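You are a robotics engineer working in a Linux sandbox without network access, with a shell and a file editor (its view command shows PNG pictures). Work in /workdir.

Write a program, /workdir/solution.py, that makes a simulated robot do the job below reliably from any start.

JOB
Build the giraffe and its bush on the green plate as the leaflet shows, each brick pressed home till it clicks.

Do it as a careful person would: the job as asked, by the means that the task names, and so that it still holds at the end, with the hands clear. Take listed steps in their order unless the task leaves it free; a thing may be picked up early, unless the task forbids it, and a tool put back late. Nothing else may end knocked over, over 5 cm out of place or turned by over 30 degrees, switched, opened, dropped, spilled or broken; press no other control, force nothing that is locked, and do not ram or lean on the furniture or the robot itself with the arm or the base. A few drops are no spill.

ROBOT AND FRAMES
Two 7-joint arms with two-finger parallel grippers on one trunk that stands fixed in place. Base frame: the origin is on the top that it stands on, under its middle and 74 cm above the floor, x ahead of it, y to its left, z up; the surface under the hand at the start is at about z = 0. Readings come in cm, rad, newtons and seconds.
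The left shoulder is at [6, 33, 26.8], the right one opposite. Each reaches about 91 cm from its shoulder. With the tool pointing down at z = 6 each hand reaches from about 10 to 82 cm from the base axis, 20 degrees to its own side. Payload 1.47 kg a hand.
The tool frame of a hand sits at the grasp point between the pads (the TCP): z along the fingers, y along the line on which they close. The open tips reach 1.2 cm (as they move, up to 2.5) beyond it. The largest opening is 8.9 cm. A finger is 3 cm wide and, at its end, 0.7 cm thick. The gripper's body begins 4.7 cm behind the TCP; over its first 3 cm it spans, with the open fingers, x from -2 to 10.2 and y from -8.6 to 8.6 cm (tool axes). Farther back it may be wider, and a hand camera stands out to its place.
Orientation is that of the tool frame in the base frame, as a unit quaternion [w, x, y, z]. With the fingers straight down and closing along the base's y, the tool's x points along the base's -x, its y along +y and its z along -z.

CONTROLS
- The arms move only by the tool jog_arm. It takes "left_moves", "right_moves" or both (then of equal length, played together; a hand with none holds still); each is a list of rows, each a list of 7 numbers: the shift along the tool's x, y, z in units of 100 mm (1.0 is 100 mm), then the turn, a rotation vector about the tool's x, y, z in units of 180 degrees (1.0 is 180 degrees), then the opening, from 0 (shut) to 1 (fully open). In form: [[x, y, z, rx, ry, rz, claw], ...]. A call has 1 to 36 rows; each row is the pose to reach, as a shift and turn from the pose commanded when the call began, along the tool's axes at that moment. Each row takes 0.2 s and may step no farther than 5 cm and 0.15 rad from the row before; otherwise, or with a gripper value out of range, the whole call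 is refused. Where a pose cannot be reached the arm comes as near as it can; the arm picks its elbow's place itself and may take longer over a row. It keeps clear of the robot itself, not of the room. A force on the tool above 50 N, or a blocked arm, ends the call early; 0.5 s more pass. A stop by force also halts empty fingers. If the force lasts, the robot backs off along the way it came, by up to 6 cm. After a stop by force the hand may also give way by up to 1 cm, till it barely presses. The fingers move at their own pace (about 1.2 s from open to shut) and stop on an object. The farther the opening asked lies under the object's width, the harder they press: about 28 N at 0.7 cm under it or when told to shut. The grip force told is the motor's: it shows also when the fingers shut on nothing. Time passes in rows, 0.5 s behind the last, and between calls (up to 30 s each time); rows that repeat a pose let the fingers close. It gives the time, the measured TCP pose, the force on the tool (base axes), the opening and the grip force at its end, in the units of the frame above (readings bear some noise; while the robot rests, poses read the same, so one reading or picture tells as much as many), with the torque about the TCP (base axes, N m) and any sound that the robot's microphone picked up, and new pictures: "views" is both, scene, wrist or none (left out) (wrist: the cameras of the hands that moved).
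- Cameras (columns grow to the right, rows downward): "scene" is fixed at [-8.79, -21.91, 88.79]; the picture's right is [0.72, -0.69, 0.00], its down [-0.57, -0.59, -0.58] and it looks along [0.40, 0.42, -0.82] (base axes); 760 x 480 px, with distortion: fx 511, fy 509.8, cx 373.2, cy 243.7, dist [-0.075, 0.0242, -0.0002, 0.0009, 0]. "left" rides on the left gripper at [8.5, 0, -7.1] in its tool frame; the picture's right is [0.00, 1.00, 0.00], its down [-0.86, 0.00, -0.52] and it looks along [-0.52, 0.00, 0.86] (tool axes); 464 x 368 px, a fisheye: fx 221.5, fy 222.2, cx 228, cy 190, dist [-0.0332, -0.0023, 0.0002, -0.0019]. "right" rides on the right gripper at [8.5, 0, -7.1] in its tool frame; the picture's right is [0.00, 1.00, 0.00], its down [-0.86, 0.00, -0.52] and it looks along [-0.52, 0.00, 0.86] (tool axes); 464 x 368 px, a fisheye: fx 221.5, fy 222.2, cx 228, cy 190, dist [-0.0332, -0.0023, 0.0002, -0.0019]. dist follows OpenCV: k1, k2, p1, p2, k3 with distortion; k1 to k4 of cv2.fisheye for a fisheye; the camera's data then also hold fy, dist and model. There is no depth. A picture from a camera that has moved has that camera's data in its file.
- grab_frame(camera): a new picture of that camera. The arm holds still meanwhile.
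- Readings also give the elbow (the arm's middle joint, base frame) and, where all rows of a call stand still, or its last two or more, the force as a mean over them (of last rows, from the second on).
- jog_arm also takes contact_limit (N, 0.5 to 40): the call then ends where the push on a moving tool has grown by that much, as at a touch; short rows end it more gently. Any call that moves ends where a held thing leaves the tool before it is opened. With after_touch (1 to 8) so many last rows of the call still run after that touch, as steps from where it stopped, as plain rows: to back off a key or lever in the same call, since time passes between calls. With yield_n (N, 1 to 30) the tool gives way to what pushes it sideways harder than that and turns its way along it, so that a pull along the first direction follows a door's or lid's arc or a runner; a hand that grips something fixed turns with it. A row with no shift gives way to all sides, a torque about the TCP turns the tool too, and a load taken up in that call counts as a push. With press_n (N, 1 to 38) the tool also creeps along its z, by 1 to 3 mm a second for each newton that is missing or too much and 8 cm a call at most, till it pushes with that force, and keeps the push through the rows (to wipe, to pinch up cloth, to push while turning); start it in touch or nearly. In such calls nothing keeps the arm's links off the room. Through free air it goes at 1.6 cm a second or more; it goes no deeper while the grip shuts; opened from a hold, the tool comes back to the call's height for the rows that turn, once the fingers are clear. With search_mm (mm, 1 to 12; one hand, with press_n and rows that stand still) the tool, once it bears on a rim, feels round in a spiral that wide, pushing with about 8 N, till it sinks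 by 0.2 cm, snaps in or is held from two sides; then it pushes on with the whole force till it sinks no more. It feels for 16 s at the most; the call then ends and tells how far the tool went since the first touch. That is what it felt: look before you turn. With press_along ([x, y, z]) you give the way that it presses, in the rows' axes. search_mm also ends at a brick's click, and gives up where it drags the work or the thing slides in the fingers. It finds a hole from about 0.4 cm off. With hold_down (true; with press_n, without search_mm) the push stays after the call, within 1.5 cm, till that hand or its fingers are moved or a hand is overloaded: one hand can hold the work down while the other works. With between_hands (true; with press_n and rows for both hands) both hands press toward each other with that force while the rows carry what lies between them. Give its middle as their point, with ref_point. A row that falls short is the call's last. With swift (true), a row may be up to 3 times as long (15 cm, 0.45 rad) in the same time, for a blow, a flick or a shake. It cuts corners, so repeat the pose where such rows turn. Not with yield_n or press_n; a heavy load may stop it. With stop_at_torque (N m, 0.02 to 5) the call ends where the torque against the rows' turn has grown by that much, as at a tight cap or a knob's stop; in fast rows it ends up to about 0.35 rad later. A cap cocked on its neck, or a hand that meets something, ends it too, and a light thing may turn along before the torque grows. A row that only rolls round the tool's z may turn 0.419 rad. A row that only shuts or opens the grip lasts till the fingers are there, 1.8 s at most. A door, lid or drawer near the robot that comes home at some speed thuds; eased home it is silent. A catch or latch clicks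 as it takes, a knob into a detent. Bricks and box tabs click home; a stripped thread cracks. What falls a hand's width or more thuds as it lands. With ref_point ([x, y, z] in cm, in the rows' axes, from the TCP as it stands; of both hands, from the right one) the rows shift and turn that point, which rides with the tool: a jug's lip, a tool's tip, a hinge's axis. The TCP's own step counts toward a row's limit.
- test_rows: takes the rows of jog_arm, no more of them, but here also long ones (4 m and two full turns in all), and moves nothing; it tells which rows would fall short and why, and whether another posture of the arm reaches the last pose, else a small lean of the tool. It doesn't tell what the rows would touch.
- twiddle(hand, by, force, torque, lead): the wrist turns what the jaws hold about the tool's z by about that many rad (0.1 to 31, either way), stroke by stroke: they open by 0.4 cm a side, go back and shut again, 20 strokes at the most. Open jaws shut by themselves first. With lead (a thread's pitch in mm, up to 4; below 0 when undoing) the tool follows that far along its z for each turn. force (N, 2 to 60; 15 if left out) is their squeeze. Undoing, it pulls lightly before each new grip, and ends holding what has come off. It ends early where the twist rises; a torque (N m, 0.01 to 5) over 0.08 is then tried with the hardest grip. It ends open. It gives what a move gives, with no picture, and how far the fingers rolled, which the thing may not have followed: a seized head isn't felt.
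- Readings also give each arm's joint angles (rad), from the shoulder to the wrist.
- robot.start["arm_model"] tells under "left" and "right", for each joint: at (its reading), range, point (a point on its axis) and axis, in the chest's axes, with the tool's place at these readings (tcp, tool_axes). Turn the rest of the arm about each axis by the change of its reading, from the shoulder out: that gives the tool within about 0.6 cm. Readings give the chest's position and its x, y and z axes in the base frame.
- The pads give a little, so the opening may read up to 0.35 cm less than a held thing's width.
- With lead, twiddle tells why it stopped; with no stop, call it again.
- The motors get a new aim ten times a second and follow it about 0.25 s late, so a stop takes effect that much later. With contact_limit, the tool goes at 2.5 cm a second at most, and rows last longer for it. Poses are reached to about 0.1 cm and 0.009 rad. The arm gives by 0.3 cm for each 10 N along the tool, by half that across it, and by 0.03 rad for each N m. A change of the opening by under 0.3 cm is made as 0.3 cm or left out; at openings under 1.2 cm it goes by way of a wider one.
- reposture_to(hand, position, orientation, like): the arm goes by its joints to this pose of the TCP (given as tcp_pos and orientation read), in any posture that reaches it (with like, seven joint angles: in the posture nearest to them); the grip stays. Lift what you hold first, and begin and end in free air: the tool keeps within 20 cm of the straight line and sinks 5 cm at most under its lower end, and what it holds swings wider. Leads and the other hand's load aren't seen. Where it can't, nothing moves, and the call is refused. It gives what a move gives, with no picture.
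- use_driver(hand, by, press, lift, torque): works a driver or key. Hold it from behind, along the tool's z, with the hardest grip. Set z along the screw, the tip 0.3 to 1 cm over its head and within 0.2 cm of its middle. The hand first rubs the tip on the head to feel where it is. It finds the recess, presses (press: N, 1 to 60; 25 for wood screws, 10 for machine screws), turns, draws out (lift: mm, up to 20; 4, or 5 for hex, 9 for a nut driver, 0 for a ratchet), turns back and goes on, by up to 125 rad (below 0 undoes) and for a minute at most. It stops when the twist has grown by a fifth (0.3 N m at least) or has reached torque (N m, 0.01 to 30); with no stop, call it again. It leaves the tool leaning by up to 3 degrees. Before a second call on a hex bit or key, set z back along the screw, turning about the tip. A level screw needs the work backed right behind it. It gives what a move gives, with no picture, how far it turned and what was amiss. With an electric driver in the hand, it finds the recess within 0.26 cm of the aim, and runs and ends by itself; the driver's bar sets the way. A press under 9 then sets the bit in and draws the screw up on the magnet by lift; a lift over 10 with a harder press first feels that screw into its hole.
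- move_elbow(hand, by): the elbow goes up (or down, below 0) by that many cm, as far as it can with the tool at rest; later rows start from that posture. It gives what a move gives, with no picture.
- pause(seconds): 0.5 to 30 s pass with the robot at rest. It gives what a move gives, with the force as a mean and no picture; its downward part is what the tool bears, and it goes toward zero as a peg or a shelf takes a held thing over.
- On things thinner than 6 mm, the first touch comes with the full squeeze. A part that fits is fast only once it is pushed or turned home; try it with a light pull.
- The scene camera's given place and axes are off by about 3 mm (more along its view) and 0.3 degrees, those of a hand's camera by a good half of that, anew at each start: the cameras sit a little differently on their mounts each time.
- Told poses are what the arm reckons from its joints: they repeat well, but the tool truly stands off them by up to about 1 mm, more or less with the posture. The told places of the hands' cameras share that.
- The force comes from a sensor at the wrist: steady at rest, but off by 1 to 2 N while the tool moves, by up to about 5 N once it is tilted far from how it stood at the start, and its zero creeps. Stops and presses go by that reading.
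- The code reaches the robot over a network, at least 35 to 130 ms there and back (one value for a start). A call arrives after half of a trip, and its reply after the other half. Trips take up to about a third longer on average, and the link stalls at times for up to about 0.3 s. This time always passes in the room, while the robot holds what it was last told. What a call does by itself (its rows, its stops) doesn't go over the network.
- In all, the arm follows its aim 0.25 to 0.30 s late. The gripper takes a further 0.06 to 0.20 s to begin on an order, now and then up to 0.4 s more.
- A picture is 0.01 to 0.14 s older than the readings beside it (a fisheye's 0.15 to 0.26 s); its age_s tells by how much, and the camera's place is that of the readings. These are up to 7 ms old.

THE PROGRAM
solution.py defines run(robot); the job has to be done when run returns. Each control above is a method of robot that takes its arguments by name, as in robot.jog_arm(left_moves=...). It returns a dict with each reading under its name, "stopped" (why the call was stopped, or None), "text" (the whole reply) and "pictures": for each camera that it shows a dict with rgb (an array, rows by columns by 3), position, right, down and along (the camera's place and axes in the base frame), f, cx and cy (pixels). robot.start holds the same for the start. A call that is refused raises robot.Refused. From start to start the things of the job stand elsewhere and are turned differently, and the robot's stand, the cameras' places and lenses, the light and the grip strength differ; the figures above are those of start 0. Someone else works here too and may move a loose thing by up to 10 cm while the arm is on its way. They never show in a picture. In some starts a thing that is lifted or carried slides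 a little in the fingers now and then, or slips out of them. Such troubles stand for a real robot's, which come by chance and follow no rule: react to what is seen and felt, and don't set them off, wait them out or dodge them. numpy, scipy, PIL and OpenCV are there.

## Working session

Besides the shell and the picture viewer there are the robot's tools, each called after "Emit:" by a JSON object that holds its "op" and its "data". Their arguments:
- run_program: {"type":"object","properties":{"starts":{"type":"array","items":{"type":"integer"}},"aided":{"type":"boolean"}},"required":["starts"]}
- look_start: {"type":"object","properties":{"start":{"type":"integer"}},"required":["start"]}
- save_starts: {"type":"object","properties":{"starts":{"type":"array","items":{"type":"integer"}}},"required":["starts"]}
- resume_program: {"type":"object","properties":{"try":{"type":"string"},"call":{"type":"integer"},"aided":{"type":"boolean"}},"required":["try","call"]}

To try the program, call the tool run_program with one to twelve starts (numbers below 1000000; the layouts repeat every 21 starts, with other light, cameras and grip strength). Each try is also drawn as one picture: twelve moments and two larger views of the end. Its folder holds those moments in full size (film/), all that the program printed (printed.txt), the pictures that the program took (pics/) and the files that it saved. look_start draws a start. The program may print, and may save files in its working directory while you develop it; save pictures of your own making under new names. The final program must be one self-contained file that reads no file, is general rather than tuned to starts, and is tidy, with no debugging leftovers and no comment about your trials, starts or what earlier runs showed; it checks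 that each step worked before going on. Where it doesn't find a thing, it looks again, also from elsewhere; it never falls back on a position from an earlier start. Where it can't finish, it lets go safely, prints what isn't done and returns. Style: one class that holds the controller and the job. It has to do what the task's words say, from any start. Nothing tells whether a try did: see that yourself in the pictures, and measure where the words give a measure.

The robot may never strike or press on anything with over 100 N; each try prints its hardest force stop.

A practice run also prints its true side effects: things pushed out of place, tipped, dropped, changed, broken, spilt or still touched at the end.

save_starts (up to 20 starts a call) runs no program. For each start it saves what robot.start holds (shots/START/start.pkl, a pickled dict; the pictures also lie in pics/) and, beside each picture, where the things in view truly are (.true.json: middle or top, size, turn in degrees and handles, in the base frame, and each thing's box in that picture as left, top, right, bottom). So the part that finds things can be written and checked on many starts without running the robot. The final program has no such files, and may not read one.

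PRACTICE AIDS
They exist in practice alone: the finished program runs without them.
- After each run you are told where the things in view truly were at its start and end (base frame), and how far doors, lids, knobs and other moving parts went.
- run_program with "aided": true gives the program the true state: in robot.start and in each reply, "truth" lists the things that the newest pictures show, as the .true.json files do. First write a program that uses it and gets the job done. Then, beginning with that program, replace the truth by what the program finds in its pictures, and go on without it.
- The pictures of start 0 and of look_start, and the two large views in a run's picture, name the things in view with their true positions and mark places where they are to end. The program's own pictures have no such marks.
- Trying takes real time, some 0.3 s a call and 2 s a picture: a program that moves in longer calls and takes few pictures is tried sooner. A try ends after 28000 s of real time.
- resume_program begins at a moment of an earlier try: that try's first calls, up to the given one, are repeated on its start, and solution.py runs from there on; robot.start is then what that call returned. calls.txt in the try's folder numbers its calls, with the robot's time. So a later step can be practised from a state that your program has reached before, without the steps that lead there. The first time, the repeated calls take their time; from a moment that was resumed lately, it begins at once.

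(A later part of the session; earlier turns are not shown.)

```bash
cd /workdir; ls; wc -l src/*.py; cat mk.sh; cat dev_tail.py
```

```text
dev_tail.py
devlib.py
e1.py
e2.py
e3.py
e4.py
e5.py
e6.py
e7.py
ed.py
final.py
geo.py
h.py
leaf.pkl
leafall.py
lst.py
mk.sh
mos.py
mos2.py
o0.txt
o1.txt
p1.py
p2.py
p3.py
p4.py
p5.py
p6.py
p7.py
pics
plotlay.py
runs
shots
solution.py
src
src_v1
src_v2
start0
t1.py
t10.py
t11.py
t12.py
t13.py
t14.py
t15.py
t2.py
t3.py
t4.py
t5.pkl
t5.py
t6.py
t7.py
t8.py
t9.py
truthlib.py
v
   80 src/00_head.py
  111 src/10_geom.py
   82 src/15_view.py
  109 src/20_fit.py
  246 src/30_find.py
  195 src/40_motion.py
  139 src/50_plan.py
  413 src/60_job.py
 1375 total
cat src/[0-7]*.py > final.py
if [ "$1" = final ]; then cp final.py solution.py; else cat final.py dev_tail.py > solution.py; fi
python -c "import solution" && wc -l final.py


# ======================= development instrumentation =======================
import pickle, time, traceback
np.set_printoptions(precision=2, suppress=True, linewidth=200)
_LOG = []; _OUT = []
def _say(*a): _OUT.append(' '.join(str(x) for x in a))
class _Robot:
    def __init__(s, r): s.r = r; s.start = r.start; s.Refused = r.Refused; s.n = 0; s.B = None
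    def __getattr__(s, name):
        def call(**kw):
            s.n += 1
            if s.B.reply['clock'] > 1500 or sum(l.startswith('!!') for l in _OUT) > 6: raise SystemError('dev cap')
            try: out = getattr(s.r, name)(**kw)
            except s.r.Refused as e: _say('  REFUSED', name, e); raise
            B = s.B
            if name == 'test_rows':
                if 'fall short' in out['text']: _say('  test:', out['text'][:150].replace('\n', ' | '))
                return out
            _LOG.append(dict(out, n=s.n, call=name, state=dict(hand=B.hand, plate=B.plate, built=len(B.built), leaflet=B.leaflet,
                        held=B.held and (B.held.colour, B.held.shape.name, B.held.pose), mounts={h: m.copy() for h, m in B.mounts.items()},
                        bricks=[dict(vars(b), shape=b.shape.name) for b in B.bricks])))
            extra = [l for l in out['text'].split('\n') if not l.startswith(('left_', 'right_', 'chest', 'clock', 'head', 'left joints', 'right joints')) and 'picture' not in l]
            h = B.hand or 'left'
            if out.get('stopped') or any('heard' in l and 'click' not in l for l in extra): _say(f'  #{s.n} t{out["clock"]}', out.get('stopped') and out['stopped'][:110], [l for l in extra if 'heard' in l], np.array(out[h+'_tcp_pos']), 'F', out[h+'_force'], 'gap', out[h+'_finger_gap'])
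            return out
        return call
def _wrap(name, before=None, after=None):
    f = getattr(GiraffeBuilder, name, None)
    if f is None: return
    def g(self, *a, **k):
        if before: _say(before(self, *a, **k))
        try: r = f(self, *a, **k)
        except (RuntimeError, LookupError) as e:
            if not getattr(e, 'said', 0): e.said = 1; _say(f'!! #{self.robot.n} {name}: {e!r}')
            raise
        if after:
            t = after(self, r, *a, **k)
            if t: _say(t)
        return r
    setattr(GiraffeBuilder, name, g)
def _st(B, h, p): s = B.stance(h, p); return f'r{s[0]:.0f} psi{np.degrees(s[3]):.0f} p{np.degrees(s[4]):.0f}'
def _aim(B, r, place):
    if r is None: return '  aim: no model'
    sh, tu = B.between(B.tool(), r)
    return f'  #{B.robot.n} aim {sh} {np.degrees(tu)} held {B.held.pose[:3,3]} {getattr(B, "_sc", None)}'
def _fit(B, r, *a): B._sc = (round(float(getattr(B.held, 'score', 0)), 2), r and round(float(r.score), 2))
_wrap('find_model', after=_fit)
_wrap('survey', after=lambda B, r, *a: f'#{B.robot.n} survey plate {B.plate[:2,3]} {np.degrees(B.yaw(B.plate)):.0f} leaflet {B.leaflet[:2,3]} ' + str(sorted((b.colour[0]+b.shape.name+('?' if b.seen < 2 else '')) for b in B.bricks)))
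_wrap('fetch', before=lambda B, s: f'#{B.robot.n} t{B.reply["clock"]} cpu{time.process_time():.0f} STEP {len(B.built)} {s.colour} {s.shape.name}')
_wrap('plan_grasp', after=lambda B, g, *a: g and f'  #{B.robot.n} plan {g.hand} {g.brick.shape.name} {g.brick.pose[:2,3]} m{g.brick.merit:.2f} rg{g.brick.range:.0f} {_st(B, g.hand, g.pose)} gap{g.gap:.1f} cost{g.cost:.1f} ' + ('ROUGH' if g.seat is None else _st(B, g.hand, g.seat)))
_wrap('aim', after=_aim)
_wrap('press', after=lambda B, r, f: f'  #{B.robot.n} press {f} -> clk {B.trace[-1][-1]} sunk {r:.2f} Fz {np.array(B.trace)[:,2].round(0)} z {np.array(B.trace)[:,5]} last {np.array(B.trace[-1])[3:5]} lat {np.hypot(*np.array(B.trace)[:,:2].T).max():.1f}')
_wrap('touch', after=lambda B, r, l: f'  #{B.robot.n} touch {r-l[2,3]:.2f} F {B.load()}')
_wrap('rub', after=lambda B, r, l: f'  #{B.robot.n} rub dz {(B.tool()-l)[2,3]:.2f} rad {-(B.tool()-l)[:3,3]@B.inward(l):.2f} tan {np.cross((B.tool()-l)[:3,3],B.inward(l))[2]:.2f} F {B.load()}')
_wrap('shift_plate', before=lambda B: f'  #{B.robot.n} shift_plate from {B.plate[:2,3]} {np.degrees(B.yaw(B.plate)):.0f} by {next(B.plate_shifts(), np.eye(4))[:2,3]}', after=lambda B, r: f'  #{B.robot.n} shifted to {B.plate[:2,3]} {np.degrees(B.yaw(B.plate)):.0f}')
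_wrap('tamp', before=lambda B, *a: f'  #{B.robot.n} tamp')
_wrap('recover', before=lambda B, *a: f'  #{B.robot.n} RECOVER')
_wrap('look_at', before=lambda B, p, h: f'  #{B.robot.n} look_at {p} {h}')
for _n in ('take', 'set_down', 'find_studs', 'place', 'hover_over', 'line_up', 'travel', 'move', 'find_bricks', 'fit_held', 'jog', 'look_for_model'): _wrap(_n)
_wrap('set_down', before=lambda B, *a: f'  #{B.robot.n} set_down')
def run(robot):
    R = _Robot(robot); B = R.B = GiraffeBuilder(R)
    try: B.run()
    except Exception: _say(traceback.format_exc()[-400:])
    _say(f'END built {len(B.built)} calls {R.n} t {B.reply["clock"]} cpu {time.process_time():.0f}')
    print(_OUT[-1], 'setbacks', sum(l.startswith('!!') for l in _OUT))
    open('trace.txt', 'w').write('\n'.join(_OUT) + '\n'); pickle.dump(_LOG, open('log.pkl', 'wb'))
```

```bash
cd /workdir; cat src/00_head.py src/10_geom.py src/15_view.py
```

```text
"""Builds the brick giraffe and its bush on the green plate.

Lengths are in cm, angles in rad, and a pose is a 4 x 4 matrix. A brick's frame
lies in the middle of its underside, z through the studs, x along its length
(downhill on a sloped brick).
"""
from itertools import chain, islice, product
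from types import SimpleNamespace as Record

import cv2
import numpy as np
from scipy.spatial.transform import Rotation

PITCH, LAYER, PLATE = 1.6, 1.92, 0.64
STUD_HEIGHT, STUD_RADIUS, STUD_BORE = 0.44, 0.47, 0.30
PLAY, LIP = 0.015, 0.5

# Studs along, studs across, form.
SHAPES = {
    "plate": (8, 6, "box"), "2x2": (2, 2, "box"), "2x3": (3, 2, "box"), "2x6": (6, 2, "box"),
    "2x2 slope": (2, 2, "slope"), "2x3 slope": (3, 2, "slope"),
    "2x2 round": (2, 2, "round"), "1x1 round": (1, 1, "round"),
}
KINDS = {
    "green": ["plate"], "lime": ["2x2 round"], "orange": ["2x2"], "brown": ["2x2", "1x1 round"],
    "yellow": ["2x2", "2x2 slope", "2x3", "2x3 slope", "2x6"],
}

# The leaflet's steps in their order: colour, kind, middle on the plate (in studs), layer, quarter turns.
STEPS = [
    ("lime", "2x2 round", 0, -2, 0, 0), ("brown", "2x2", -2, 1, 0, 0), ("brown", "2x2", 2, 1, 0, 0),
    ("yellow", "2x2", -2, 1, 1, 0), ("yellow", "2x2", 2, 1, 1, 0),
    ("yellow", "2x6", 0, 1, 2, 0),
    ("yellow", "2x2 slope", -2, 1, 3, 2), ("orange", "2x2", 0, 1, 3, 0), ("yellow", "2x2", 2, 1, 3, 0),
    ("yellow", "2x2 slope", 0, 1, 4, 2), ("orange", "2x2", 2, 1, 4, 0),
    ("yellow", "2x2", 2, 1, 5, 0), ("orange", "2x2", 2, 1, 6, 0),
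    ("yellow", "2x3", 2.5, 1, 7, 0),
    ("yellow", "2x3 slope", 2.5, 1, 8, 0),
    ("brown", "1x1 round", 1.5, 0.5, 9, 0), ("brown", "1x1 round", 1.5, 1.5, 9, 0),
]
LEAFLET_WIDTH, LEAFLET_DEPTH, LEAFLET_RIDGE, LEAFLET_HEIGHT = 42.0, 19.3, 14.4, 26.5

SHOULDERS = {"left": np.array([6.0, 33.0, 0.0]), "right": np.array([6.0, -33.0, 0.0])}
SIDES = {"left": 1, "right": -1}
FULL_GAP, MAX_TWIST = 8.89, 2.85
SURVEY_HEIGHT, PICK_HOVER, PLACE_HOVER, PLACE_NEAR = 32.0, 6.5, 4.2, 0.75
ARM_LEAN = 0.4  # how far the arm gives outward for each cm that it gives upward
ON_STUDS = 0.37  # how high over its seat the tool stays while the brick stands on top of the studs
DRAG_FORCE, HELD_FORCE, TAMP_FORCES = 6.0, 19.0, (30.0, 40.0)
RUB = 0.1 * np.array([(0, 0), (1, 0), (1, 1), (0, 0), (-1, -1), (-1, 0), (0, 0), (1, -1), (0, -1), (0, 0),
                      (0, 1), (-1, 1), (0, 0), (0, 0)])
SEARCH = [(0, 0), (0, 0), (0.15, 0), (-0.15, 0), (0, 0.15), (0, -0.15)]
# Ways to take a brick that is awkward to get at: the fingers' pitch (degrees) and their shift along the brick.
LEANS = [(0, 0), (-15, 0), (20, 0), (-25, 0), (-35, 0), (35, 0), (0, 0.9), (0, -0.9), (-25, 0.9), (-35, 0.9),
         (35, -0.9), (50, 0), (50, -0.9), (-35, 1.5)]


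class GiraffeBuilder:
    def __init__(self, robot):
        self.robot, self.reply = robot, robot.start
        self.nudges = [self.pose(nudge[:3], nudge[3:]) for nudge in 1e-4 * np.eye(6)]
        self.shapes = {name: self.make_shape(name) for name in SHAPES}
        self.slots = [Record(colour=colour, shape=self.shapes[name],
                             place=self.pose([x * PITCH, y * PITCH, PLATE + layer * LAYER], [0, 0, turns * np.pi / 2]))
                      for colour, name, x, y, layer, turns in STEPS]
        self.mounts = {}  # each hand camera's pose in its tool frame
        self.aims = {hand: self.tool(hand) for hand in SIDES}  # the tool poses last asked for
        self.gaps = {hand: FULL_GAP for hand in SIDES}  # the openings last asked for
        self.clicks = 0  # how many were heard so far
        self.rest = np.zeros(3)  # the force that the working hand last read in free air
        self.hand = "left"  # the hand at work; the other one is parked
        self.held = None  # the brick in that hand, with its pose in the tool frame
        self.plate = None  # the plate's pose
        self.beyond_reach = []  # hands and tool poses that were found not to go together
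        self.built = []  # the slots that are filled
        self.bricks = []  # the loose bricks
        self.dropped = []  # bricks of the kinds that may have tipped over
        self.leaflet = None  # the pose of the middle of its front edge, x pointing behind it
        self.table = np.zeros((0, 2))  # places where things were found, so that there is table between them

    # ---------------------------------------------------------------- geometry

    @staticmethod
    def pose(place=(0, 0, 0), turn=(0, 0, 0)):
        """The pose with that origin and that rotation vector."""
        pose = np.eye(4)
        pose[:3, :3] = cv2.Rodrigues(np.array(turn, float))[0]
        pose[:3, 3] = place
        return pose

    @staticmethod
    def carry(pose, points):
        """Points of a pose's frame, in the frame around it."""
        return np.asarray(points) @ pose[:3, :3].T + pose[:3, 3]

    @staticmethod
    def within(pose, points):
        """Points of the frame around a pose, in the pose's frame."""
        return (np.asarray(points) - pose[:3, 3]) @ pose[:3, :3]

    @staticmethod
    def wrap(angle):
        return (angle + np.pi) % (2 * np.pi) - np.pi

    @staticmethod
    def yaw(pose):
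        return np.arctan2(pose[1, 0], pose[0, 0])

    def spun(self, pose, angle):
        """A pose turned about its own z."""
        return pose @ self.pose(turn=[0, 0, angle])

    def raised(self, tool, height):
        """A tool pose drawn up, and back where the fingers lean."""
        return self.pose(height * np.r_[-tool[:2, 2], 1]) @ tool

    def flat(self, pose):
        """A pose set level on the table."""
        return self.pose([*pose[:2, 3], 0], [0, 0, self.yaw(pose)])

    @staticmethod
    def between(start, goal):
        """The shift and the rotation vector from one pose to another, in the first one's axes."""
        change = np.linalg.inv(start) @ goal
        return change[:3, 3], Rotation.from_matrix(change[:3, :3]).as_rotvec()

    @staticmethod
    def line(a, b, weight=1.0, step=0.2):
        """Edge samples (point, tangent, weight) along a line, short of its ends."""
        a, b = np.array(a, float), np.array(b, float)
        length = np.linalg.norm(b - a)
        along = np.linspace(0.14, length - 0.14, max(2, int(length / step)))[:, None]
        tangent = (b - a) / length
        return np.hstack([a + along * tangent, np.tile([*tangent, weight], (len(along), 1))])

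    @staticmethod
    def ring(middle, radius, count, weight=1.0):
        """Edge samples round a level circle."""
        angle = (np.arange(count) + 0.5) * 2 * np.pi / count
        cos, sin, zero = np.cos(angle), np.sin(angle), np.zeros(count)
        return np.c_[middle + radius * np.c_[cos, sin, zero], -sin, cos, zero, zero + weight]

    def make_shape(self, name):
        """The solid and the edges of one kind of brick."""
        long, wide, form = SHAPES[name]
        x, y = long * PITCH / 2 - PLAY, wide * PITCH / 2 - PLAY
        top = PLATE if name == "plate" else LAYER
        studs = np.array([[(i - (long - 1) / 2) * PITCH, (j - (wide - 1) / 2) * PITCH, top + STUD_HEIGHT]
                          for i in range(1 if form == "slope" else long) for j in range(wide)])
        edges, planes = [], [[0, 1, 0, y], [0, -1, 0, y]]
        if form == "round":
            edges = [self.ring([0, 0, z], x, 24 * long) for z in (0, top)]
            corners = np.vstack(edges)[:, :3]
            planes = [[*normal, x] for normal in self.ring([0, 0, 0], 1, 32)[:, :3]]
            planes += [[0, 0, 1, top], [0, 0, -1, 0]]
        else:
            profile = [(-x, 0), (x, 0), (x, top), (-x, top)]
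            if form == "slope":
                profile[2:3] = [(x, LIP), (PITCH - PLAY - x, top)]
            for (ax, az), (bx, bz) in zip(profile, profile[1:] + profile[:1]):
                edges += [self.line((ax, side, az), (bx, side, bz)) for side in (-y, y)]
                edges.append(self.line((ax, -y, az), (ax, y, az)))
                normal = np.array([bz - az, 0, ax - bx]) / np.hypot(bz - az, ax - bx)
                planes.append([*normal, normal @ (ax, 0, az)])
            corners = np.array([(px, side, pz) for px, pz in profile for side in (-y, y)])
        edges += [self.ring(stud, STUD_BORE, 10, 0.3) for stud in studs]
        rims = np.vstack([self.ring(stud, STUD_RADIUS, 10)[:, :3] for stud in studs])
        twins = 1 if form == "slope" else 4 if long == wide else 2
        edges = np.vstack(edges)
        shape = Record(name=name, form=form, half=np.array([x, y]), top=top, twins=twins, studs=studs, edges=edges,
                       corners=corners, outline=np.vstack([corners, rims]), planes=np.array(planes, float),
                       skin=np.vstack([corners, rims[::2], edges[edges[:, 6] == 1][::2, :3]]), lie=np.eye(4))
        downs = [(1, 0, 0), (0, 0, 1)] + [(0, 1, 0)] * (long > wide)
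        if form == "slope":
            downs = [(-1, 0, 0), (0, 1, 0), (0, -1, 0), (top + STUD_HEIGHT - LIP, 0, x - studs[0, 0] - STUD_RADIUS)]
        shape.kind, shape.tipped = shape, [self.lay(shape, np.array(down) / np.linalg.norm(down)) for down in downs]
        return shape

    def lay(self, shape, down):
        """A shape as it lies when that direction of its own points down; x runs the way its studs point."""
        ahead = [0, 0, 1] - down[2] * down if down[2] < 1 else np.array([1.0, 0, 0])
        ahead /= np.linalg.norm(ahead)
        lie = np.eye(4)
        lie[:3, :3] = ahead, np.cross(ahead, down), -down
        outline = self.carry(lie, shape.outline)
        low, high = outline.min(0), outline.max(0)
        lie[:3, 3] = -np.r_[(low + high)[:2] / 2, low[2]]
        return Record(name=shape.name, form=shape.form, kind=shape, lie=lie, half=(high - low)[:2] / 2,
                      top=high[2] - low[2], twins=shape.twins if down[2] == 1 else 1,
                      outline=self.carry(lie, shape.outline), skin=self.carry(lie, shape.skin))

    # -------------------------------------------------- gripper and hand camera

    @staticmethod
    def tip(gap):
        """How far the finger tips reach beyond the TCP at this opening."""
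        return np.sqrt(5.5 ** 2 - (gap / 2 - 0.9) ** 2) - 3.0

    def gripper_boxes(self, gap):
        """Low and high corners, in the tool frame, of boxes round the fingers and then the body."""
        tip, inner = self.tip(gap), gap / 2
        finger = np.array([[[-1.6, inner, tip - 2.0], [1.6, inner + 0.7, tip]],
                           [[-1.6, inner, -4.7], [1.6, inner + 1.3, tip - 2.0]],
                           [[-1.9, inner, -4.7], [1.9, inner + 2.0, tip - 3.9]],
                           [[-1.9, inner, -4.7], [1.9, min(inner + 4.3, 8.6), tip - 5.0]]])
        span = min(max(inner + 4.3, 6.4), 8.6)
        body = [[[-2.2, -span, -8.0], [2.2, span, -4.7]], [[0, -3.5, -11.0], [11.0, 3.5, -4.7]],
                [[-5.0, -6.0, -32.0], [5.0, 6.0, -7.7]]]
        return np.vstack([finger, np.sort(finger * [1, -1, 1], axis=1), body])

    @staticmethod
    def box_corners(boxes):
        return np.array([list(product(*box.T)) for box in boxes])

    def finger_edges(self, gap):
        """The outline of the finger ends as the hand's camera sees it."""
        tip, edges = self.tip(gap) - 0.21, []
        for side in (-1, 1):
            pad, back = side * (gap / 2 + 0.02), side * (gap / 2 + 0.7)
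            edges += [self.line((-1.46, pad, tip - 0.3), (-1.46, pad, tip - 2.4)),
                      self.line((-1.1, pad, tip), (1.0, pad, tip)),
                      self.line((1.6, back, tip - 0.2), (1.6, back, tip - 1.6)),
                      self.line((1.58, pad + side * 0.08, tip - 0.1), (1.58, back - side * 0.1, tip - 0.1), 2, 0.12)]
        return np.vstack(edges)

    @staticmethod
    def told_tool(reply, hand):
        """The tool's pose in a reply."""
        w, x, y, z = reply[hand + "_orientation"]
        tool = np.eye(4)
        tool[:3, :3], tool[:3, 3] = Rotation.from_quat([x, y, z, w]).as_matrix(), reply[hand + "_tcp_pos"]
        return tool

    def make_view(self, reply, hand):
        """A hand camera's picture with its geometry and the part of it that the gripper leaves clear."""
        picture, tool = reply["pictures"][hand], self.told_tool(reply, hand)
        if hand not in self.mounts:
            axes = Rotation.from_matrix(np.c_[picture["right"], picture["down"], picture["along"]])
            self.mounts[hand] = np.linalg.inv(tool) @ self.pose(picture["position"], axes.as_rotvec())
        rgb = np.asarray(picture["rgb"], np.float32)
        view = Record(tool=tool, eye=tool @ self.mounts[hand], gap=reply[hand + "_finger_gap"], clock=reply["clock"],
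                      smooth=cv2.GaussianBlur(rgb, (0, 0), 0.6), dist=np.array(picture["dist"]),
                      focal=np.array([picture["f"], picture["fy"]]), centre=np.array([picture["cx"], picture["cy"]]))
        covered = np.ones(rgb.shape[:2], np.uint8)
        cv2.circle(covered, tuple(np.int32(view.centre)), int(view.focal[0]), 0, -1)
        covered[:2] = covered[int(self.project(view, self.carry(tool, [1.9, 0, -4.4]))[1]):] = 1
        for corners in self.box_corners(self.gripper_boxes(view.gap)[:8]):
            self.paint(covered, self.project(view, self.carry(tool, corners)))
        view.clear = 1 - cv2.dilate(covered, np.ones((3, 3), np.uint8))
        view.colours = self.sort_colours(view)
        soft = np.log(view.smooth + 25)
        view.relief = np.linalg.norm(soft - cv2.medianBlur(soft, 5), axis=2) + 1e-4
        return view

    @staticmethod
    def paint(mask, pixels, value=1):
        """Fills the convex hull of these pixels."""
        cv2.fillConvexPoly(mask, cv2.convexHull(np.int32(np.round(pixels * 16))), value, cv2.LINE_8, 4)
        return mask

    def calibrate(self, hand, replies):
        """Corrects where the camera sits on the hand, from how the fingers lie in its pictures."""
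        fits = []
        for reply in replies:
            view = self.make_view(reply, hand)
            edges = self.finger_edges(view.gap)
            for depth in (-0.5, 0, 0.5):
                fit = self.fit(view, view.tool @ self.pose([0, 0, depth]), lambda pose: edges,
                               [0.5] * 3 + [1e-4] * 3, (8, 6, 4, 2.5, 1.5, 1.5))
                fits.append((fit.score, self.within(view.tool, fit.pose[:3, 3])))
        best = max(score for score, _ in fits)
        self.mounts[hand][:3, 3] -= np.median([shift for score, shift in fits if score > best - 0.1], axis=0)
```

```bash
cd /workdir; cat src/20_fit.py src/30_find.py
```

```text
    # ------------------------------------------------- fitting models to edges

    def project(self, view, points):
        """Where points of the base frame lie in a hand camera's picture."""
        seen = self.within(view.eye, points)
        aside = np.hypot(seen[..., 0], seen[..., 1]) + 1e-9
        angle = np.minimum(np.arctan2(aside, seen[..., 2]), 1.5)
        radius = angle * np.polyval([*view.dist[::-1], 1], angle ** 2)
        return seen[..., :2] * (radius / aside)[..., None] * view.focal + view.centre

    def back_project(self, view, pixels, height):
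        """Where the rays of these pixels meet a level plane."""
        flat = (np.asarray(pixels, float) - view.centre) / view.focal
        radius = np.linalg.norm(flat, axis=-1, keepdims=True) + 1e-9
        angle = radius
        for _ in range(6):
            angle = radius / np.polyval([*view.dist[::-1], 1], np.minimum(angle, 1.4) ** 2)
        ray = np.concatenate([flat / radius * np.sin(angle), np.cos(angle)], -1) @ view.eye[:3, :3].T
        return view.eye[:3, 3] + ray * (height - view.eye[2, 3]) / np.minimum(ray[..., 2:], -1e-3)

    @staticmethod
    def sample(image, pixels, mode=cv2.INTER_NEAREST):
        """An image's values at pixels given in an array of any shape; zero outside."""
        flat = pixels.reshape(-1, 2).astype(np.float32)
        grid = np.vstack([flat, np.zeros((1024 - len(flat) % 1024, 2), np.float32)]).reshape(-1, 1024, 2)
        values = cv2.remap(image, grid, None, mode).reshape(-1, *image.shape[2:])
        return values[:len(flat)].reshape(pixels.shape[:-1] + image.shape[2:])

    def hidden(self, view, points, shape, pose):
        """Which points a brick hides from the camera."""
        start = self.within(pose, points)
        way = self.within(pose, view.eye[:3, 3]) - start
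        room = shape.planes[:, 3] - 0.012 - start @ shape.planes[:, :3].T
        rate = way @ shape.planes[:, :3].T + 1e-12
        enter = np.where(rate < 0, room / rate, 0).max(1)
        leave = np.where(rate > 0, room / rate, 1).min(1)
        hidden = np.maximum(enter, 0) < leave
        for share in (0.02, 0.5, 0.95):
            along = (shape.top + share * STUD_HEIGHT - start[:, 2]) / (way[:, 2] + 1e-12)
            crossing = start[:, :2] + along[:, None] * way[:, :2]
            apart = np.linalg.norm(crossing[:, None] - shape.studs[:, :2], axis=2).min(1)
            hidden |= (along > 0) & (along < 1) & (apart < STUD_RADIUS + 0.05)
        return hidden

    def visible_edges(self, view, pose, parts, others, clear):
        """The edge samples of parts (shape, pose within pose) that the view shows."""
        found = []
        for shape, place in parts:
            edges = shape.edges
            if shape.form == "round":
                eye = self.within(pose @ place, view.eye[:3, 3])
                spread = np.arccos(min(1, shape.half[0] / (np.hypot(*eye[:2]) + 1e-9)))
                for angle in np.arctan2(eye[1], eye[0]) + np.array([-spread, spread]):
                    foot = shape.half[0] * np.array([np.cos(angle), np.sin(angle), 0])
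                    edges = np.vstack([edges, self.line(foot, foot + [0, 0, shape.top])])
            found.append(np.c_[self.carry(place, edges[:, :3]), edges[:, 3:6] @ place[:3, :3].T, edges[:, 6]])
        edges = np.vstack(found)
        edges = edges[self.sample(clear, self.project(view, self.carry(pose, edges[:, :3]))) > 0]
        for shape, place in [(shape, pose @ place) for shape, place in parts] + list(others):
            edges = edges[~self.hidden(view, self.carry(pose, edges[:, :3]), shape, place)]
        return edges

    def match_edges(self, view, pose, edges, reach):
        """For each sample: pixels to the nearest edge, its strength, and how the pose moves the sample."""
        pixels = self.project(view, self.carry(pose, edges[:, :3]))
        along = self.project(view, self.carry(pose, edges[:, :3] + 0.01 * edges[:, 3:6])) - pixels
        scale = np.linalg.norm(along, axis=1, keepdims=True) + 1e-9
        along /= scale
        across = along[:, ::-1] * [1, -1]
        steps = np.arange(-reach - 1, reach + 1.1, 0.5)
        probes = pixels[:, None] + steps[:, None] * across[:, None]
        profile = sum(self.sample(view.smooth, probes + shift * along[:, None], cv2.INTER_CUBIC)
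                      for shift in (-0.7, 0, 0.7)) / 3
        slope = np.linalg.norm(profile[:, 2:] - profile[:, :-2], axis=2)
        before, here, after = slope[:, :-2], slope[:, 1:-1], slope[:, 2:]
        steps = steps[2:-2]
        merit = (here > before) * (here >= after) * here / (here + 25) / (1 + (steps / reach) ** 2)
        best = np.arange(len(edges)), merit.argmax(1)
        bend = np.minimum(before[best] - 2 * here[best] + after[best], -1e-6)
        miss = steps[best[1]] + np.clip(0.25 * (before[best] - after[best]) / bend, -0.25, 0.25)
        strength = (merit[best] > 0) * here[best] ** 2 / (here[best] ** 2 + 36)
        moves = np.stack([((self.project(view, self.carry(pose @ nudge, edges[:, :3])) - pixels) * across).sum(1)
                          for nudge in self.nudges], 1) / 1e-4
        return miss, strength, np.minimum(1, scale[:, 0] / 0.06), moves

    def fit(self, view, guess, edges_at, spread, reaches=(4, 2.5, 1.5, 1.5)):
        """Moves a model from guess onto the picture's edges.

        spread tells how far it may be off along and about its own axes. Gives the pose,
        the share of its edges that were found and the number of samples in sight.
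        """
        stiffness = np.diag(1 / np.square(spread))
        change, pose, score, edges = np.zeros(6), guess, 0.0, []
        for reach in reaches:
            edges = edges_at(pose)
            if len(edges) < 12:
                return Record(pose=guess, score=0.0, count=0)
            miss, strength, size, moves = self.match_edges(view, pose, edges, reach)
            worth = edges[:, 6] * size
            step = np.zeros(6)
            for width in reach * np.array([0.8, 0.5, 0.3, 0.25]):
                weight = worth * strength / (1 + ((miss - moves @ step) / width) ** 2) ** 2
                step = np.linalg.solve(moves.T @ (moves * weight[:, None]) + stiffness,
                                       moves.T @ (weight * miss) - stiffness @ change)
            change += step
            pose = guess @ self.pose(change[:3], change[3:])
            score = np.average(strength * np.exp(-((miss - moves @ step) / 0.7) ** 2), weights=worth)
        return Record(pose=pose, score=score, count=len(edges))


    # ---------------------------------------------------------- finding things

    def sort_colours(self, view):
        """A mask for each colour, judged against the table's own colour in this picture."""
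        red, green, blue = np.moveaxis(np.log(view.smooth + 6), 2, 0)
        tint = np.dstack([green - red, blue - green, red])
        pixels = np.argwhere(view.clear[::4, ::4] > 0)[:, ::-1] * 4
        ground = self.back_project(view, pixels, 0)
        near = (np.linalg.norm(ground - view.eye[:3, 3], axis=1) < 1.4 * view.eye[2, 3] + 5) & (ground[:, 0] > 0)
        samples, table = self.sample(tint, pixels[near]), np.array([-0.19, -0.31, 5.2])
        for width in (0.17, 0.1, 0.1):
            alike = (np.abs(samples - table) < [width, 1.3 * width, 0.8]).all(1)
            table = np.median(samples[alike], axis=0) if alike.any() else table
        greener, bluer, lighter = np.moveaxis(tint - table, 2, 0)
        reddish = greener < np.maximum(0.32 * bluer - 0.14, -0.4)
        masks = {"green": greener > np.maximum(0.28 - 0.4 * bluer, 0.27),
                 "brown": (lighter < -0.42) & (greener < -0.07) & (greener > -0.45) & (bluer > -0.3 + 0.3 * lighter),
                 "pale": (bluer > 0.14) & (greener > 0.06) & (lighter > -0.7),
                 "table": (np.abs(greener) < 0.08) & (np.abs(bluer) < 0.17) & (lighter > -0.9)}
        masks["brown"] &= reddish | (bluer > -0.25)
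        masks["lime"] = (greener > 0.11) & (bluer < -0.03) & ~masks["green"]
        masks["orange"] = reddish & ~masks["brown"] & (lighter > -0.9)
        masks["yellow"] = (bluer < -0.27) & (greener < 0.04) & ~reddish
        return {name: mask.astype(np.uint8) & view.clear for name, mask in masks.items()}

    def silhouette(self, view, shape, pose):
        return self.paint(np.zeros_like(view.clear), self.project(view, self.carry(pose, shape.outline)))

    @staticmethod
    def hull(pixels):
        """The convex hull of pixels, its area and its middle."""
        hull = cv2.convexHull(np.float32(pixels))
        moments = cv2.moments(hull)
        area = moments["m00"] + 1e-6
        return hull, area, np.array([moments["m10"], moments["m01"]]) / area

    @staticmethod
    def disc(radius):
        return cv2.getStructuringElement(cv2.MORPH_ELLIPSE, (2 * radius + 1,) * 2)

    def patches(self, view, colour):
        """The hulls of the patches of one colour that have table around them."""
        own = cv2.morphologyEx(view.colours[colour], cv2.MORPH_CLOSE, self.disc(1))
        own = cv2.morphologyEx(own, cv2.MORPH_OPEN, self.disc(1))
        for contour in cv2.findContours(own, cv2.RETR_EXTERNAL, cv2.CHAIN_APPROX_SIMPLE)[0]:
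            patch = self.hull(contour)
            if patch[1] >= 16:
                around = self.fringe(self.paint(np.zeros_like(own), patch[0])) & (view.clear > 0)
                if view.colours["table"][around].sum() > 0.3 * around.sum():
                    yield patch

    def fringe(self, mask):
        return cv2.dilate(mask, self.disc(5)) > cv2.dilate(mask, self.disc(2))

    def guesses(self, view, patch, shape):
        """Poses of a shape on the table whose silhouette is most like the patch, with the likeness."""
        hull, area, middle = patch
        height, found = shape.top / 2, []
        place = self.back_project(view, middle, height)
        step = np.radians(3 if shape.half[0] > 4 else 7.5)
        for turn in [0] if shape.form == "round" else np.arange(0, 2 * np.pi / shape.twins - 0.01, step):
            pose = self.pose([*place[:2], 0], [0, 0, turn])
            outline, size, centre = self.hull(self.project(view, self.carry(pose, shape.outline)))
            pose[:3, 3] += place - self.back_project(view, centre, height)
            shared = cv2.intersectConvexConvex(hull, np.float32(outline + (middle - centre)))[0]
            found.append((shared / (area + size - shared), pose))
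        if shape.name == "2x2 round" and found[0][0] > 0.45:
            return [(found[0][0], self.spun(found[0][1], turn * np.pi / 10)) for turn in range(5)]
        return [guess for i, guess in enumerate(found)
                if guess[0] >= max(found[i - 1][0], found[(i + 1) % len(found)][0], 0.45)]

    def fit_on_table(self, view, guess, parts, reaches):
        """Fits parts that stand together on the table."""
        spread = [0.7, 0.7, 0.004 * view.eye[2, 3], 2e-3, 2e-3, 0.2 if len(parts[0][0].studs) > 1 else 1e-4]
        return self.fit(view, guess, lambda pose: self.visible_edges(view, pose, parts, [], view.clear), spread, reaches)

    def stud_score(self, view, shape, pose):
        """From 0 to 1: whether studs show where this brick has them and a slope looks plain."""
        if shape.form == "round":
            return 1.0
        spots = shape.studs[:, None] + np.vstack([self.ring([0, 0, 0], r, 8)[:, :3] for r in (0.15, 0.35)])
        studs = np.sort(self.sample(view.relief, self.project(view, self.carry(pose, spots))).mean(1))
        if shape.form == "box":
            return min(1.0, studs[:len(studs) // 2].mean() / studs[len(studs) // 2:].mean() / 0.65)
        x, y = shape.half
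        face = np.linspace([PITCH - x, 0, LAYER], [x, 0, LIP], 9)[2:-2, None] + np.linspace(
            [0, 0.5 - y, 0], [0, y - 0.5, 0], 9)
        face = face.reshape(-1, 3)[~self.hidden(view, self.carry(pose, face.reshape(-1, 3)), shape, pose)]
        if len(face) < 10:
            return 0.8
        plain = self.sample(view.relief, self.project(view, self.carry(pose, face))).mean()
        return np.clip((1 - plain / studs.mean()) / 0.55, 0, 1)

    def sighting(self, view, colour, shape, guess):
        """A brick fitted from a guess, with its merit as an account of the picture."""
        fit = self.fit_on_table(view, guess, [(shape, np.eye(4))], (4, 2.5, 1.5, 1.5))
        inside = self.silhouette(view, shape, fit.pose)
        around, own = self.fringe(inside), view.colours[colour] > 0
        inside, merit = inside > 0, 0.0
        if fit.score > 0.38 and view.clear[inside].mean() > 0.85 and own[inside].mean() > 0.15:
            bleached = ~own & (view.smooth[..., 0] > np.percentile(view.smooth[..., 0][around], 40))
            merit = (fit.score + own[inside].mean() + 0.75 * bleached[inside].mean() + 0.04 * shape.half[0]
                     - (own | (view.clear == 0))[around].mean() + 0.3 * self.stud_score(view, shape, fit.pose))
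        return Record(colour=colour, shape=shape, pose=self.flat(fit.pose), merit=merit, seen=1,
                      range=self.range(view, fit.pose), clock=view.clock)

    @staticmethod
    def range(view, pose):
        return np.linalg.norm(pose[:3, 3] - view.eye[:3, 3])

    def overlap(self, one, other):
        """Whether two bricks on the table would share their room."""
        return any((np.abs(self.within(a.pose, self.carry(b.pose, np.vstack([b.shape.studs, [0, 0, 0]])))[:, :2])
                    < a.shape.half + 0.2).all(1).any() for a, b in ((one, other), (other, one)))

    def in_sight(self, view, shape, pose):
        """The share of a thing's outline that lies in the clear part of a view."""
        return self.sample(view.clear, self.project(view, self.carry(pose, shape.outline))).mean()

    def without(self, view, parts):
        """A view with these parts (shape, pose) blanked out."""
        covered = np.zeros_like(view.clear)
        for shape, pose in parts:
            covered |= self.silhouette(view, shape, pose)
        clear = view.clear & (1 - cv2.dilate(covered, self.disc(3)))
        colours = {name: mask & clear for name, mask in view.colours.items()}
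        return Record(**{**vars(view), "clear": clear, "colours": colours})

    def is_on_table(self, pose):
        """Whether a loose thing can stand there."""
        if self.leaflet is not None:
            behind, aside, _ = self.within(self.leaflet, pose[:3, 3])
            if behind > 0 and abs(aside) < LEAFLET_WIDTH / 2:
                return False
        return pose[0, 3] > -8 and min(np.hypot(*(pose[:3, 3] - foot)[:2]) for foot in SHOULDERS.values()) > 6.5

    def forget(self, bricks):
        self.bricks = [brick for brick in self.bricks if not any(brick is gone for gone in bricks)]

    def second_guesses(self, view, old):
        """New sightings of a known brick: as it was, and as any brick with the same footprint."""
        turns = 4 if old.shape.half[0] == old.shape.half[1] else 2
        for shape in (self.shapes[name] for name in KINDS[old.colour]):
            if (shape.half == old.shape.half).all():
                for turn in range(turns // shape.twins):
                    new = self.sighting(view, old.colour, shape, self.spun(old.pose, turn * 2 * np.pi / turns))
                    new.merit += 0.05 * (shape is old.shape and turn == 0)
                    yield new

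    def outdoes(self, view, new, old):
        """Whether a new sighting is to be believed rather than an older one at its place."""
        close = new.range < 21 and self.in_sight(view, old.shape, old.pose) > 0.85
        return new.range < old.range + 6 and (new.shape is old.shape or close or new.merit > old.merit)

    def note_bricks(self, view):
        """Brings the list of loose bricks up to date with what a view shows well."""
        view, limit, found = self.without(view, self.standing()), 1.42 * view.eye[2, 3] + 2, []
        for old in self.bricks:
            if self.range(view, old.pose) < limit and self.in_sight(view, old.shape, old.pose) > 0.85:
                if view.colours[old.colour][self.silhouette(view, old.shape, old.pose) > 0].mean() < 0.06:
                    self.forget([old])
                elif self.range(view, old.pose) < old.range + 6:
                    found += self.second_guesses(view, old)
        for colour in ("yellow", "orange", "brown", "lime"):
            for patch in self.patches(view, colour):
                if np.linalg.norm(self.back_project(view, patch[2], 1) - view.eye[:3, 3]) < limit:
                    guesses = sorted(((like, name, pose) for name in KINDS[colour]
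                                      for like, pose in self.guesses(view, patch, self.shapes[name])),
                                     key=lambda guess: -guess[0])
                    found += [self.sighting(view, colour, self.shapes[name], pose)
                              for like, name, pose in guesses[:6] if like > guesses[0][0] - 0.17]
        taken = []
        for new in sorted(found, key=lambda brick: -brick.merit):
            if new.merit > 1.3 and self.is_on_table(new.pose) and not any(self.overlap(new, other) for other in taken):
                taken.append(new)
                rivals = [old for old in self.bricks if self.overlap(new, old)]
                for old in rivals:
                    old.seen = new.seen = max(new.seen, old.seen + 1)
                if all(self.outdoes(view, new, old) for old in rivals):
                    self.forget(rivals)
                    self.bricks.append(new)

    def model(self):
        """The plate and what is built on it, as (shape, pose on the plate)."""
        return [(self.shapes["plate"], np.eye(4))] + [(slot.shape, slot.place) for slot in self.built]

    def standing(self, steps=None):
        """The model's parts as (shape, pose): as it is, or after so many steps."""
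        parts = [(self.shapes["plate"], np.eye(4))] + [(slot.shape, slot.place) for slot in self.slots]
        count = 1 + (len(self.built) if steps is None else steps)
        return [] if self.plate is None else [(shape, self.plate @ place) for shape, place in parts[:count]]

    def model_fit(self, view, guess, reaches):
        """The model fitted from a guess; green outside its plate counts against it."""
        fit = self.fit_on_table(view, guess, self.model(), reaches)
        plate = self.silhouette(view, self.shapes["plate"], fit.pose)
        green = view.colours["green"] > 0
        inside = (green & (plate > 0)).sum()
        if fit.count < 60 or inside < 0.12 * (plate & view.clear).sum():
            fit.score = 0.0
        fit.score -= (green & (cv2.dilate(plate, self.disc(12)) > cv2.dilate(plate, self.disc(2)))).sum() / (inside + 1)
        return fit

    def find_model(self, view):
        """The best fit of the model in a view, where it was or wherever green shows; None if there is none."""
        wide = (10, 7, 4, 2.5, 1.5, 1.5)
        fits = [] if self.plate is None else [self.model_fit(view, self.plate, wide[2:])]
        if not fits or fits[0].score < 0.58:
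            guesses = [] if self.plate is None else [self.plate]
            for patch in self.patches(view, "green"):
                for _, pose in sorted(self.guesses(view, patch, self.shapes["plate"]), key=lambda g: -g[0])[:2]:
                    guesses += [pose, self.spun(pose, np.pi)] if self.built else [pose]
            fits += [self.model_fit(view, guess, wide) for guess in guesses if self.is_on_table(guess)]
        best = max(fits, key=lambda fit: fit.score, default=None)
        if best is None or best.score < 0.45:
            return None
        if not self.built and self.plate is not None and best.pose[:2, 0] @ self.plate[:2, 0] < 0:
            best.pose = self.spun(best.pose, np.pi)
        return best

    def find_leaflet(self, views):
        """The pose of the leaflet's front edge: paper behind it, table before it and at its ends."""
        cell = 0.5
        x, y = np.meshgrid(np.arange(15, 85, cell), np.arange(-80, 80, cell), indexing="ij")
        ground = np.dstack([x, y, 0 * x])
        paper, table, seen = (np.zeros(x.shape, np.float32) for _ in range(3))
        for view in views:
            pixels = self.project(view, ground)
            near = np.linalg.norm(ground - view.eye[:3, 3], axis=2) < 70
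            paper += near * self.sample(view.colours["pale"], pixels)
            table += near * self.sample(view.colours["table"], pixels)
            seen += near * self.sample(view.clear, pixels)
        evidence = np.where(table > 0.3 * seen, -1, paper / np.maximum(seen, 1)).astype(np.float32)
        span = np.arange(-27, 27.1, cell)
        around = np.dstack([*np.meshgrid(span, span, indexing="ij"), np.zeros((len(span),) * 2)])
        best = (250, None)
        for turn in np.radians(np.arange(-40, 41, 2)):
            behind, aside, _ = np.moveaxis(self.within(self.pose(turn=[0, 0, turn]), around), 2, 0)
            inner = (behind > 0) & (np.abs(aside) < LEAFLET_WIDTH / 2)
            band = (np.abs(behind) < 3) & (np.abs(aside) < LEAFLET_WIDTH / 2 + 4)
            match = cv2.filter2D(evidence, -1, np.float32(band * (2 * inner - 1)), borderType=cv2.BORDER_CONSTANT)
            match -= 0.5 * cv2.filter2D(np.maximum(-evidence, 0), -1, np.float32(band), borderType=cv2.BORDER_CONSTANT)
            if match.max() > best[0]:
                best = (match.max(), self.pose(ground.reshape(-1, 3)[match.argmax()], [0, 0, turn]))
        return best[1]
```

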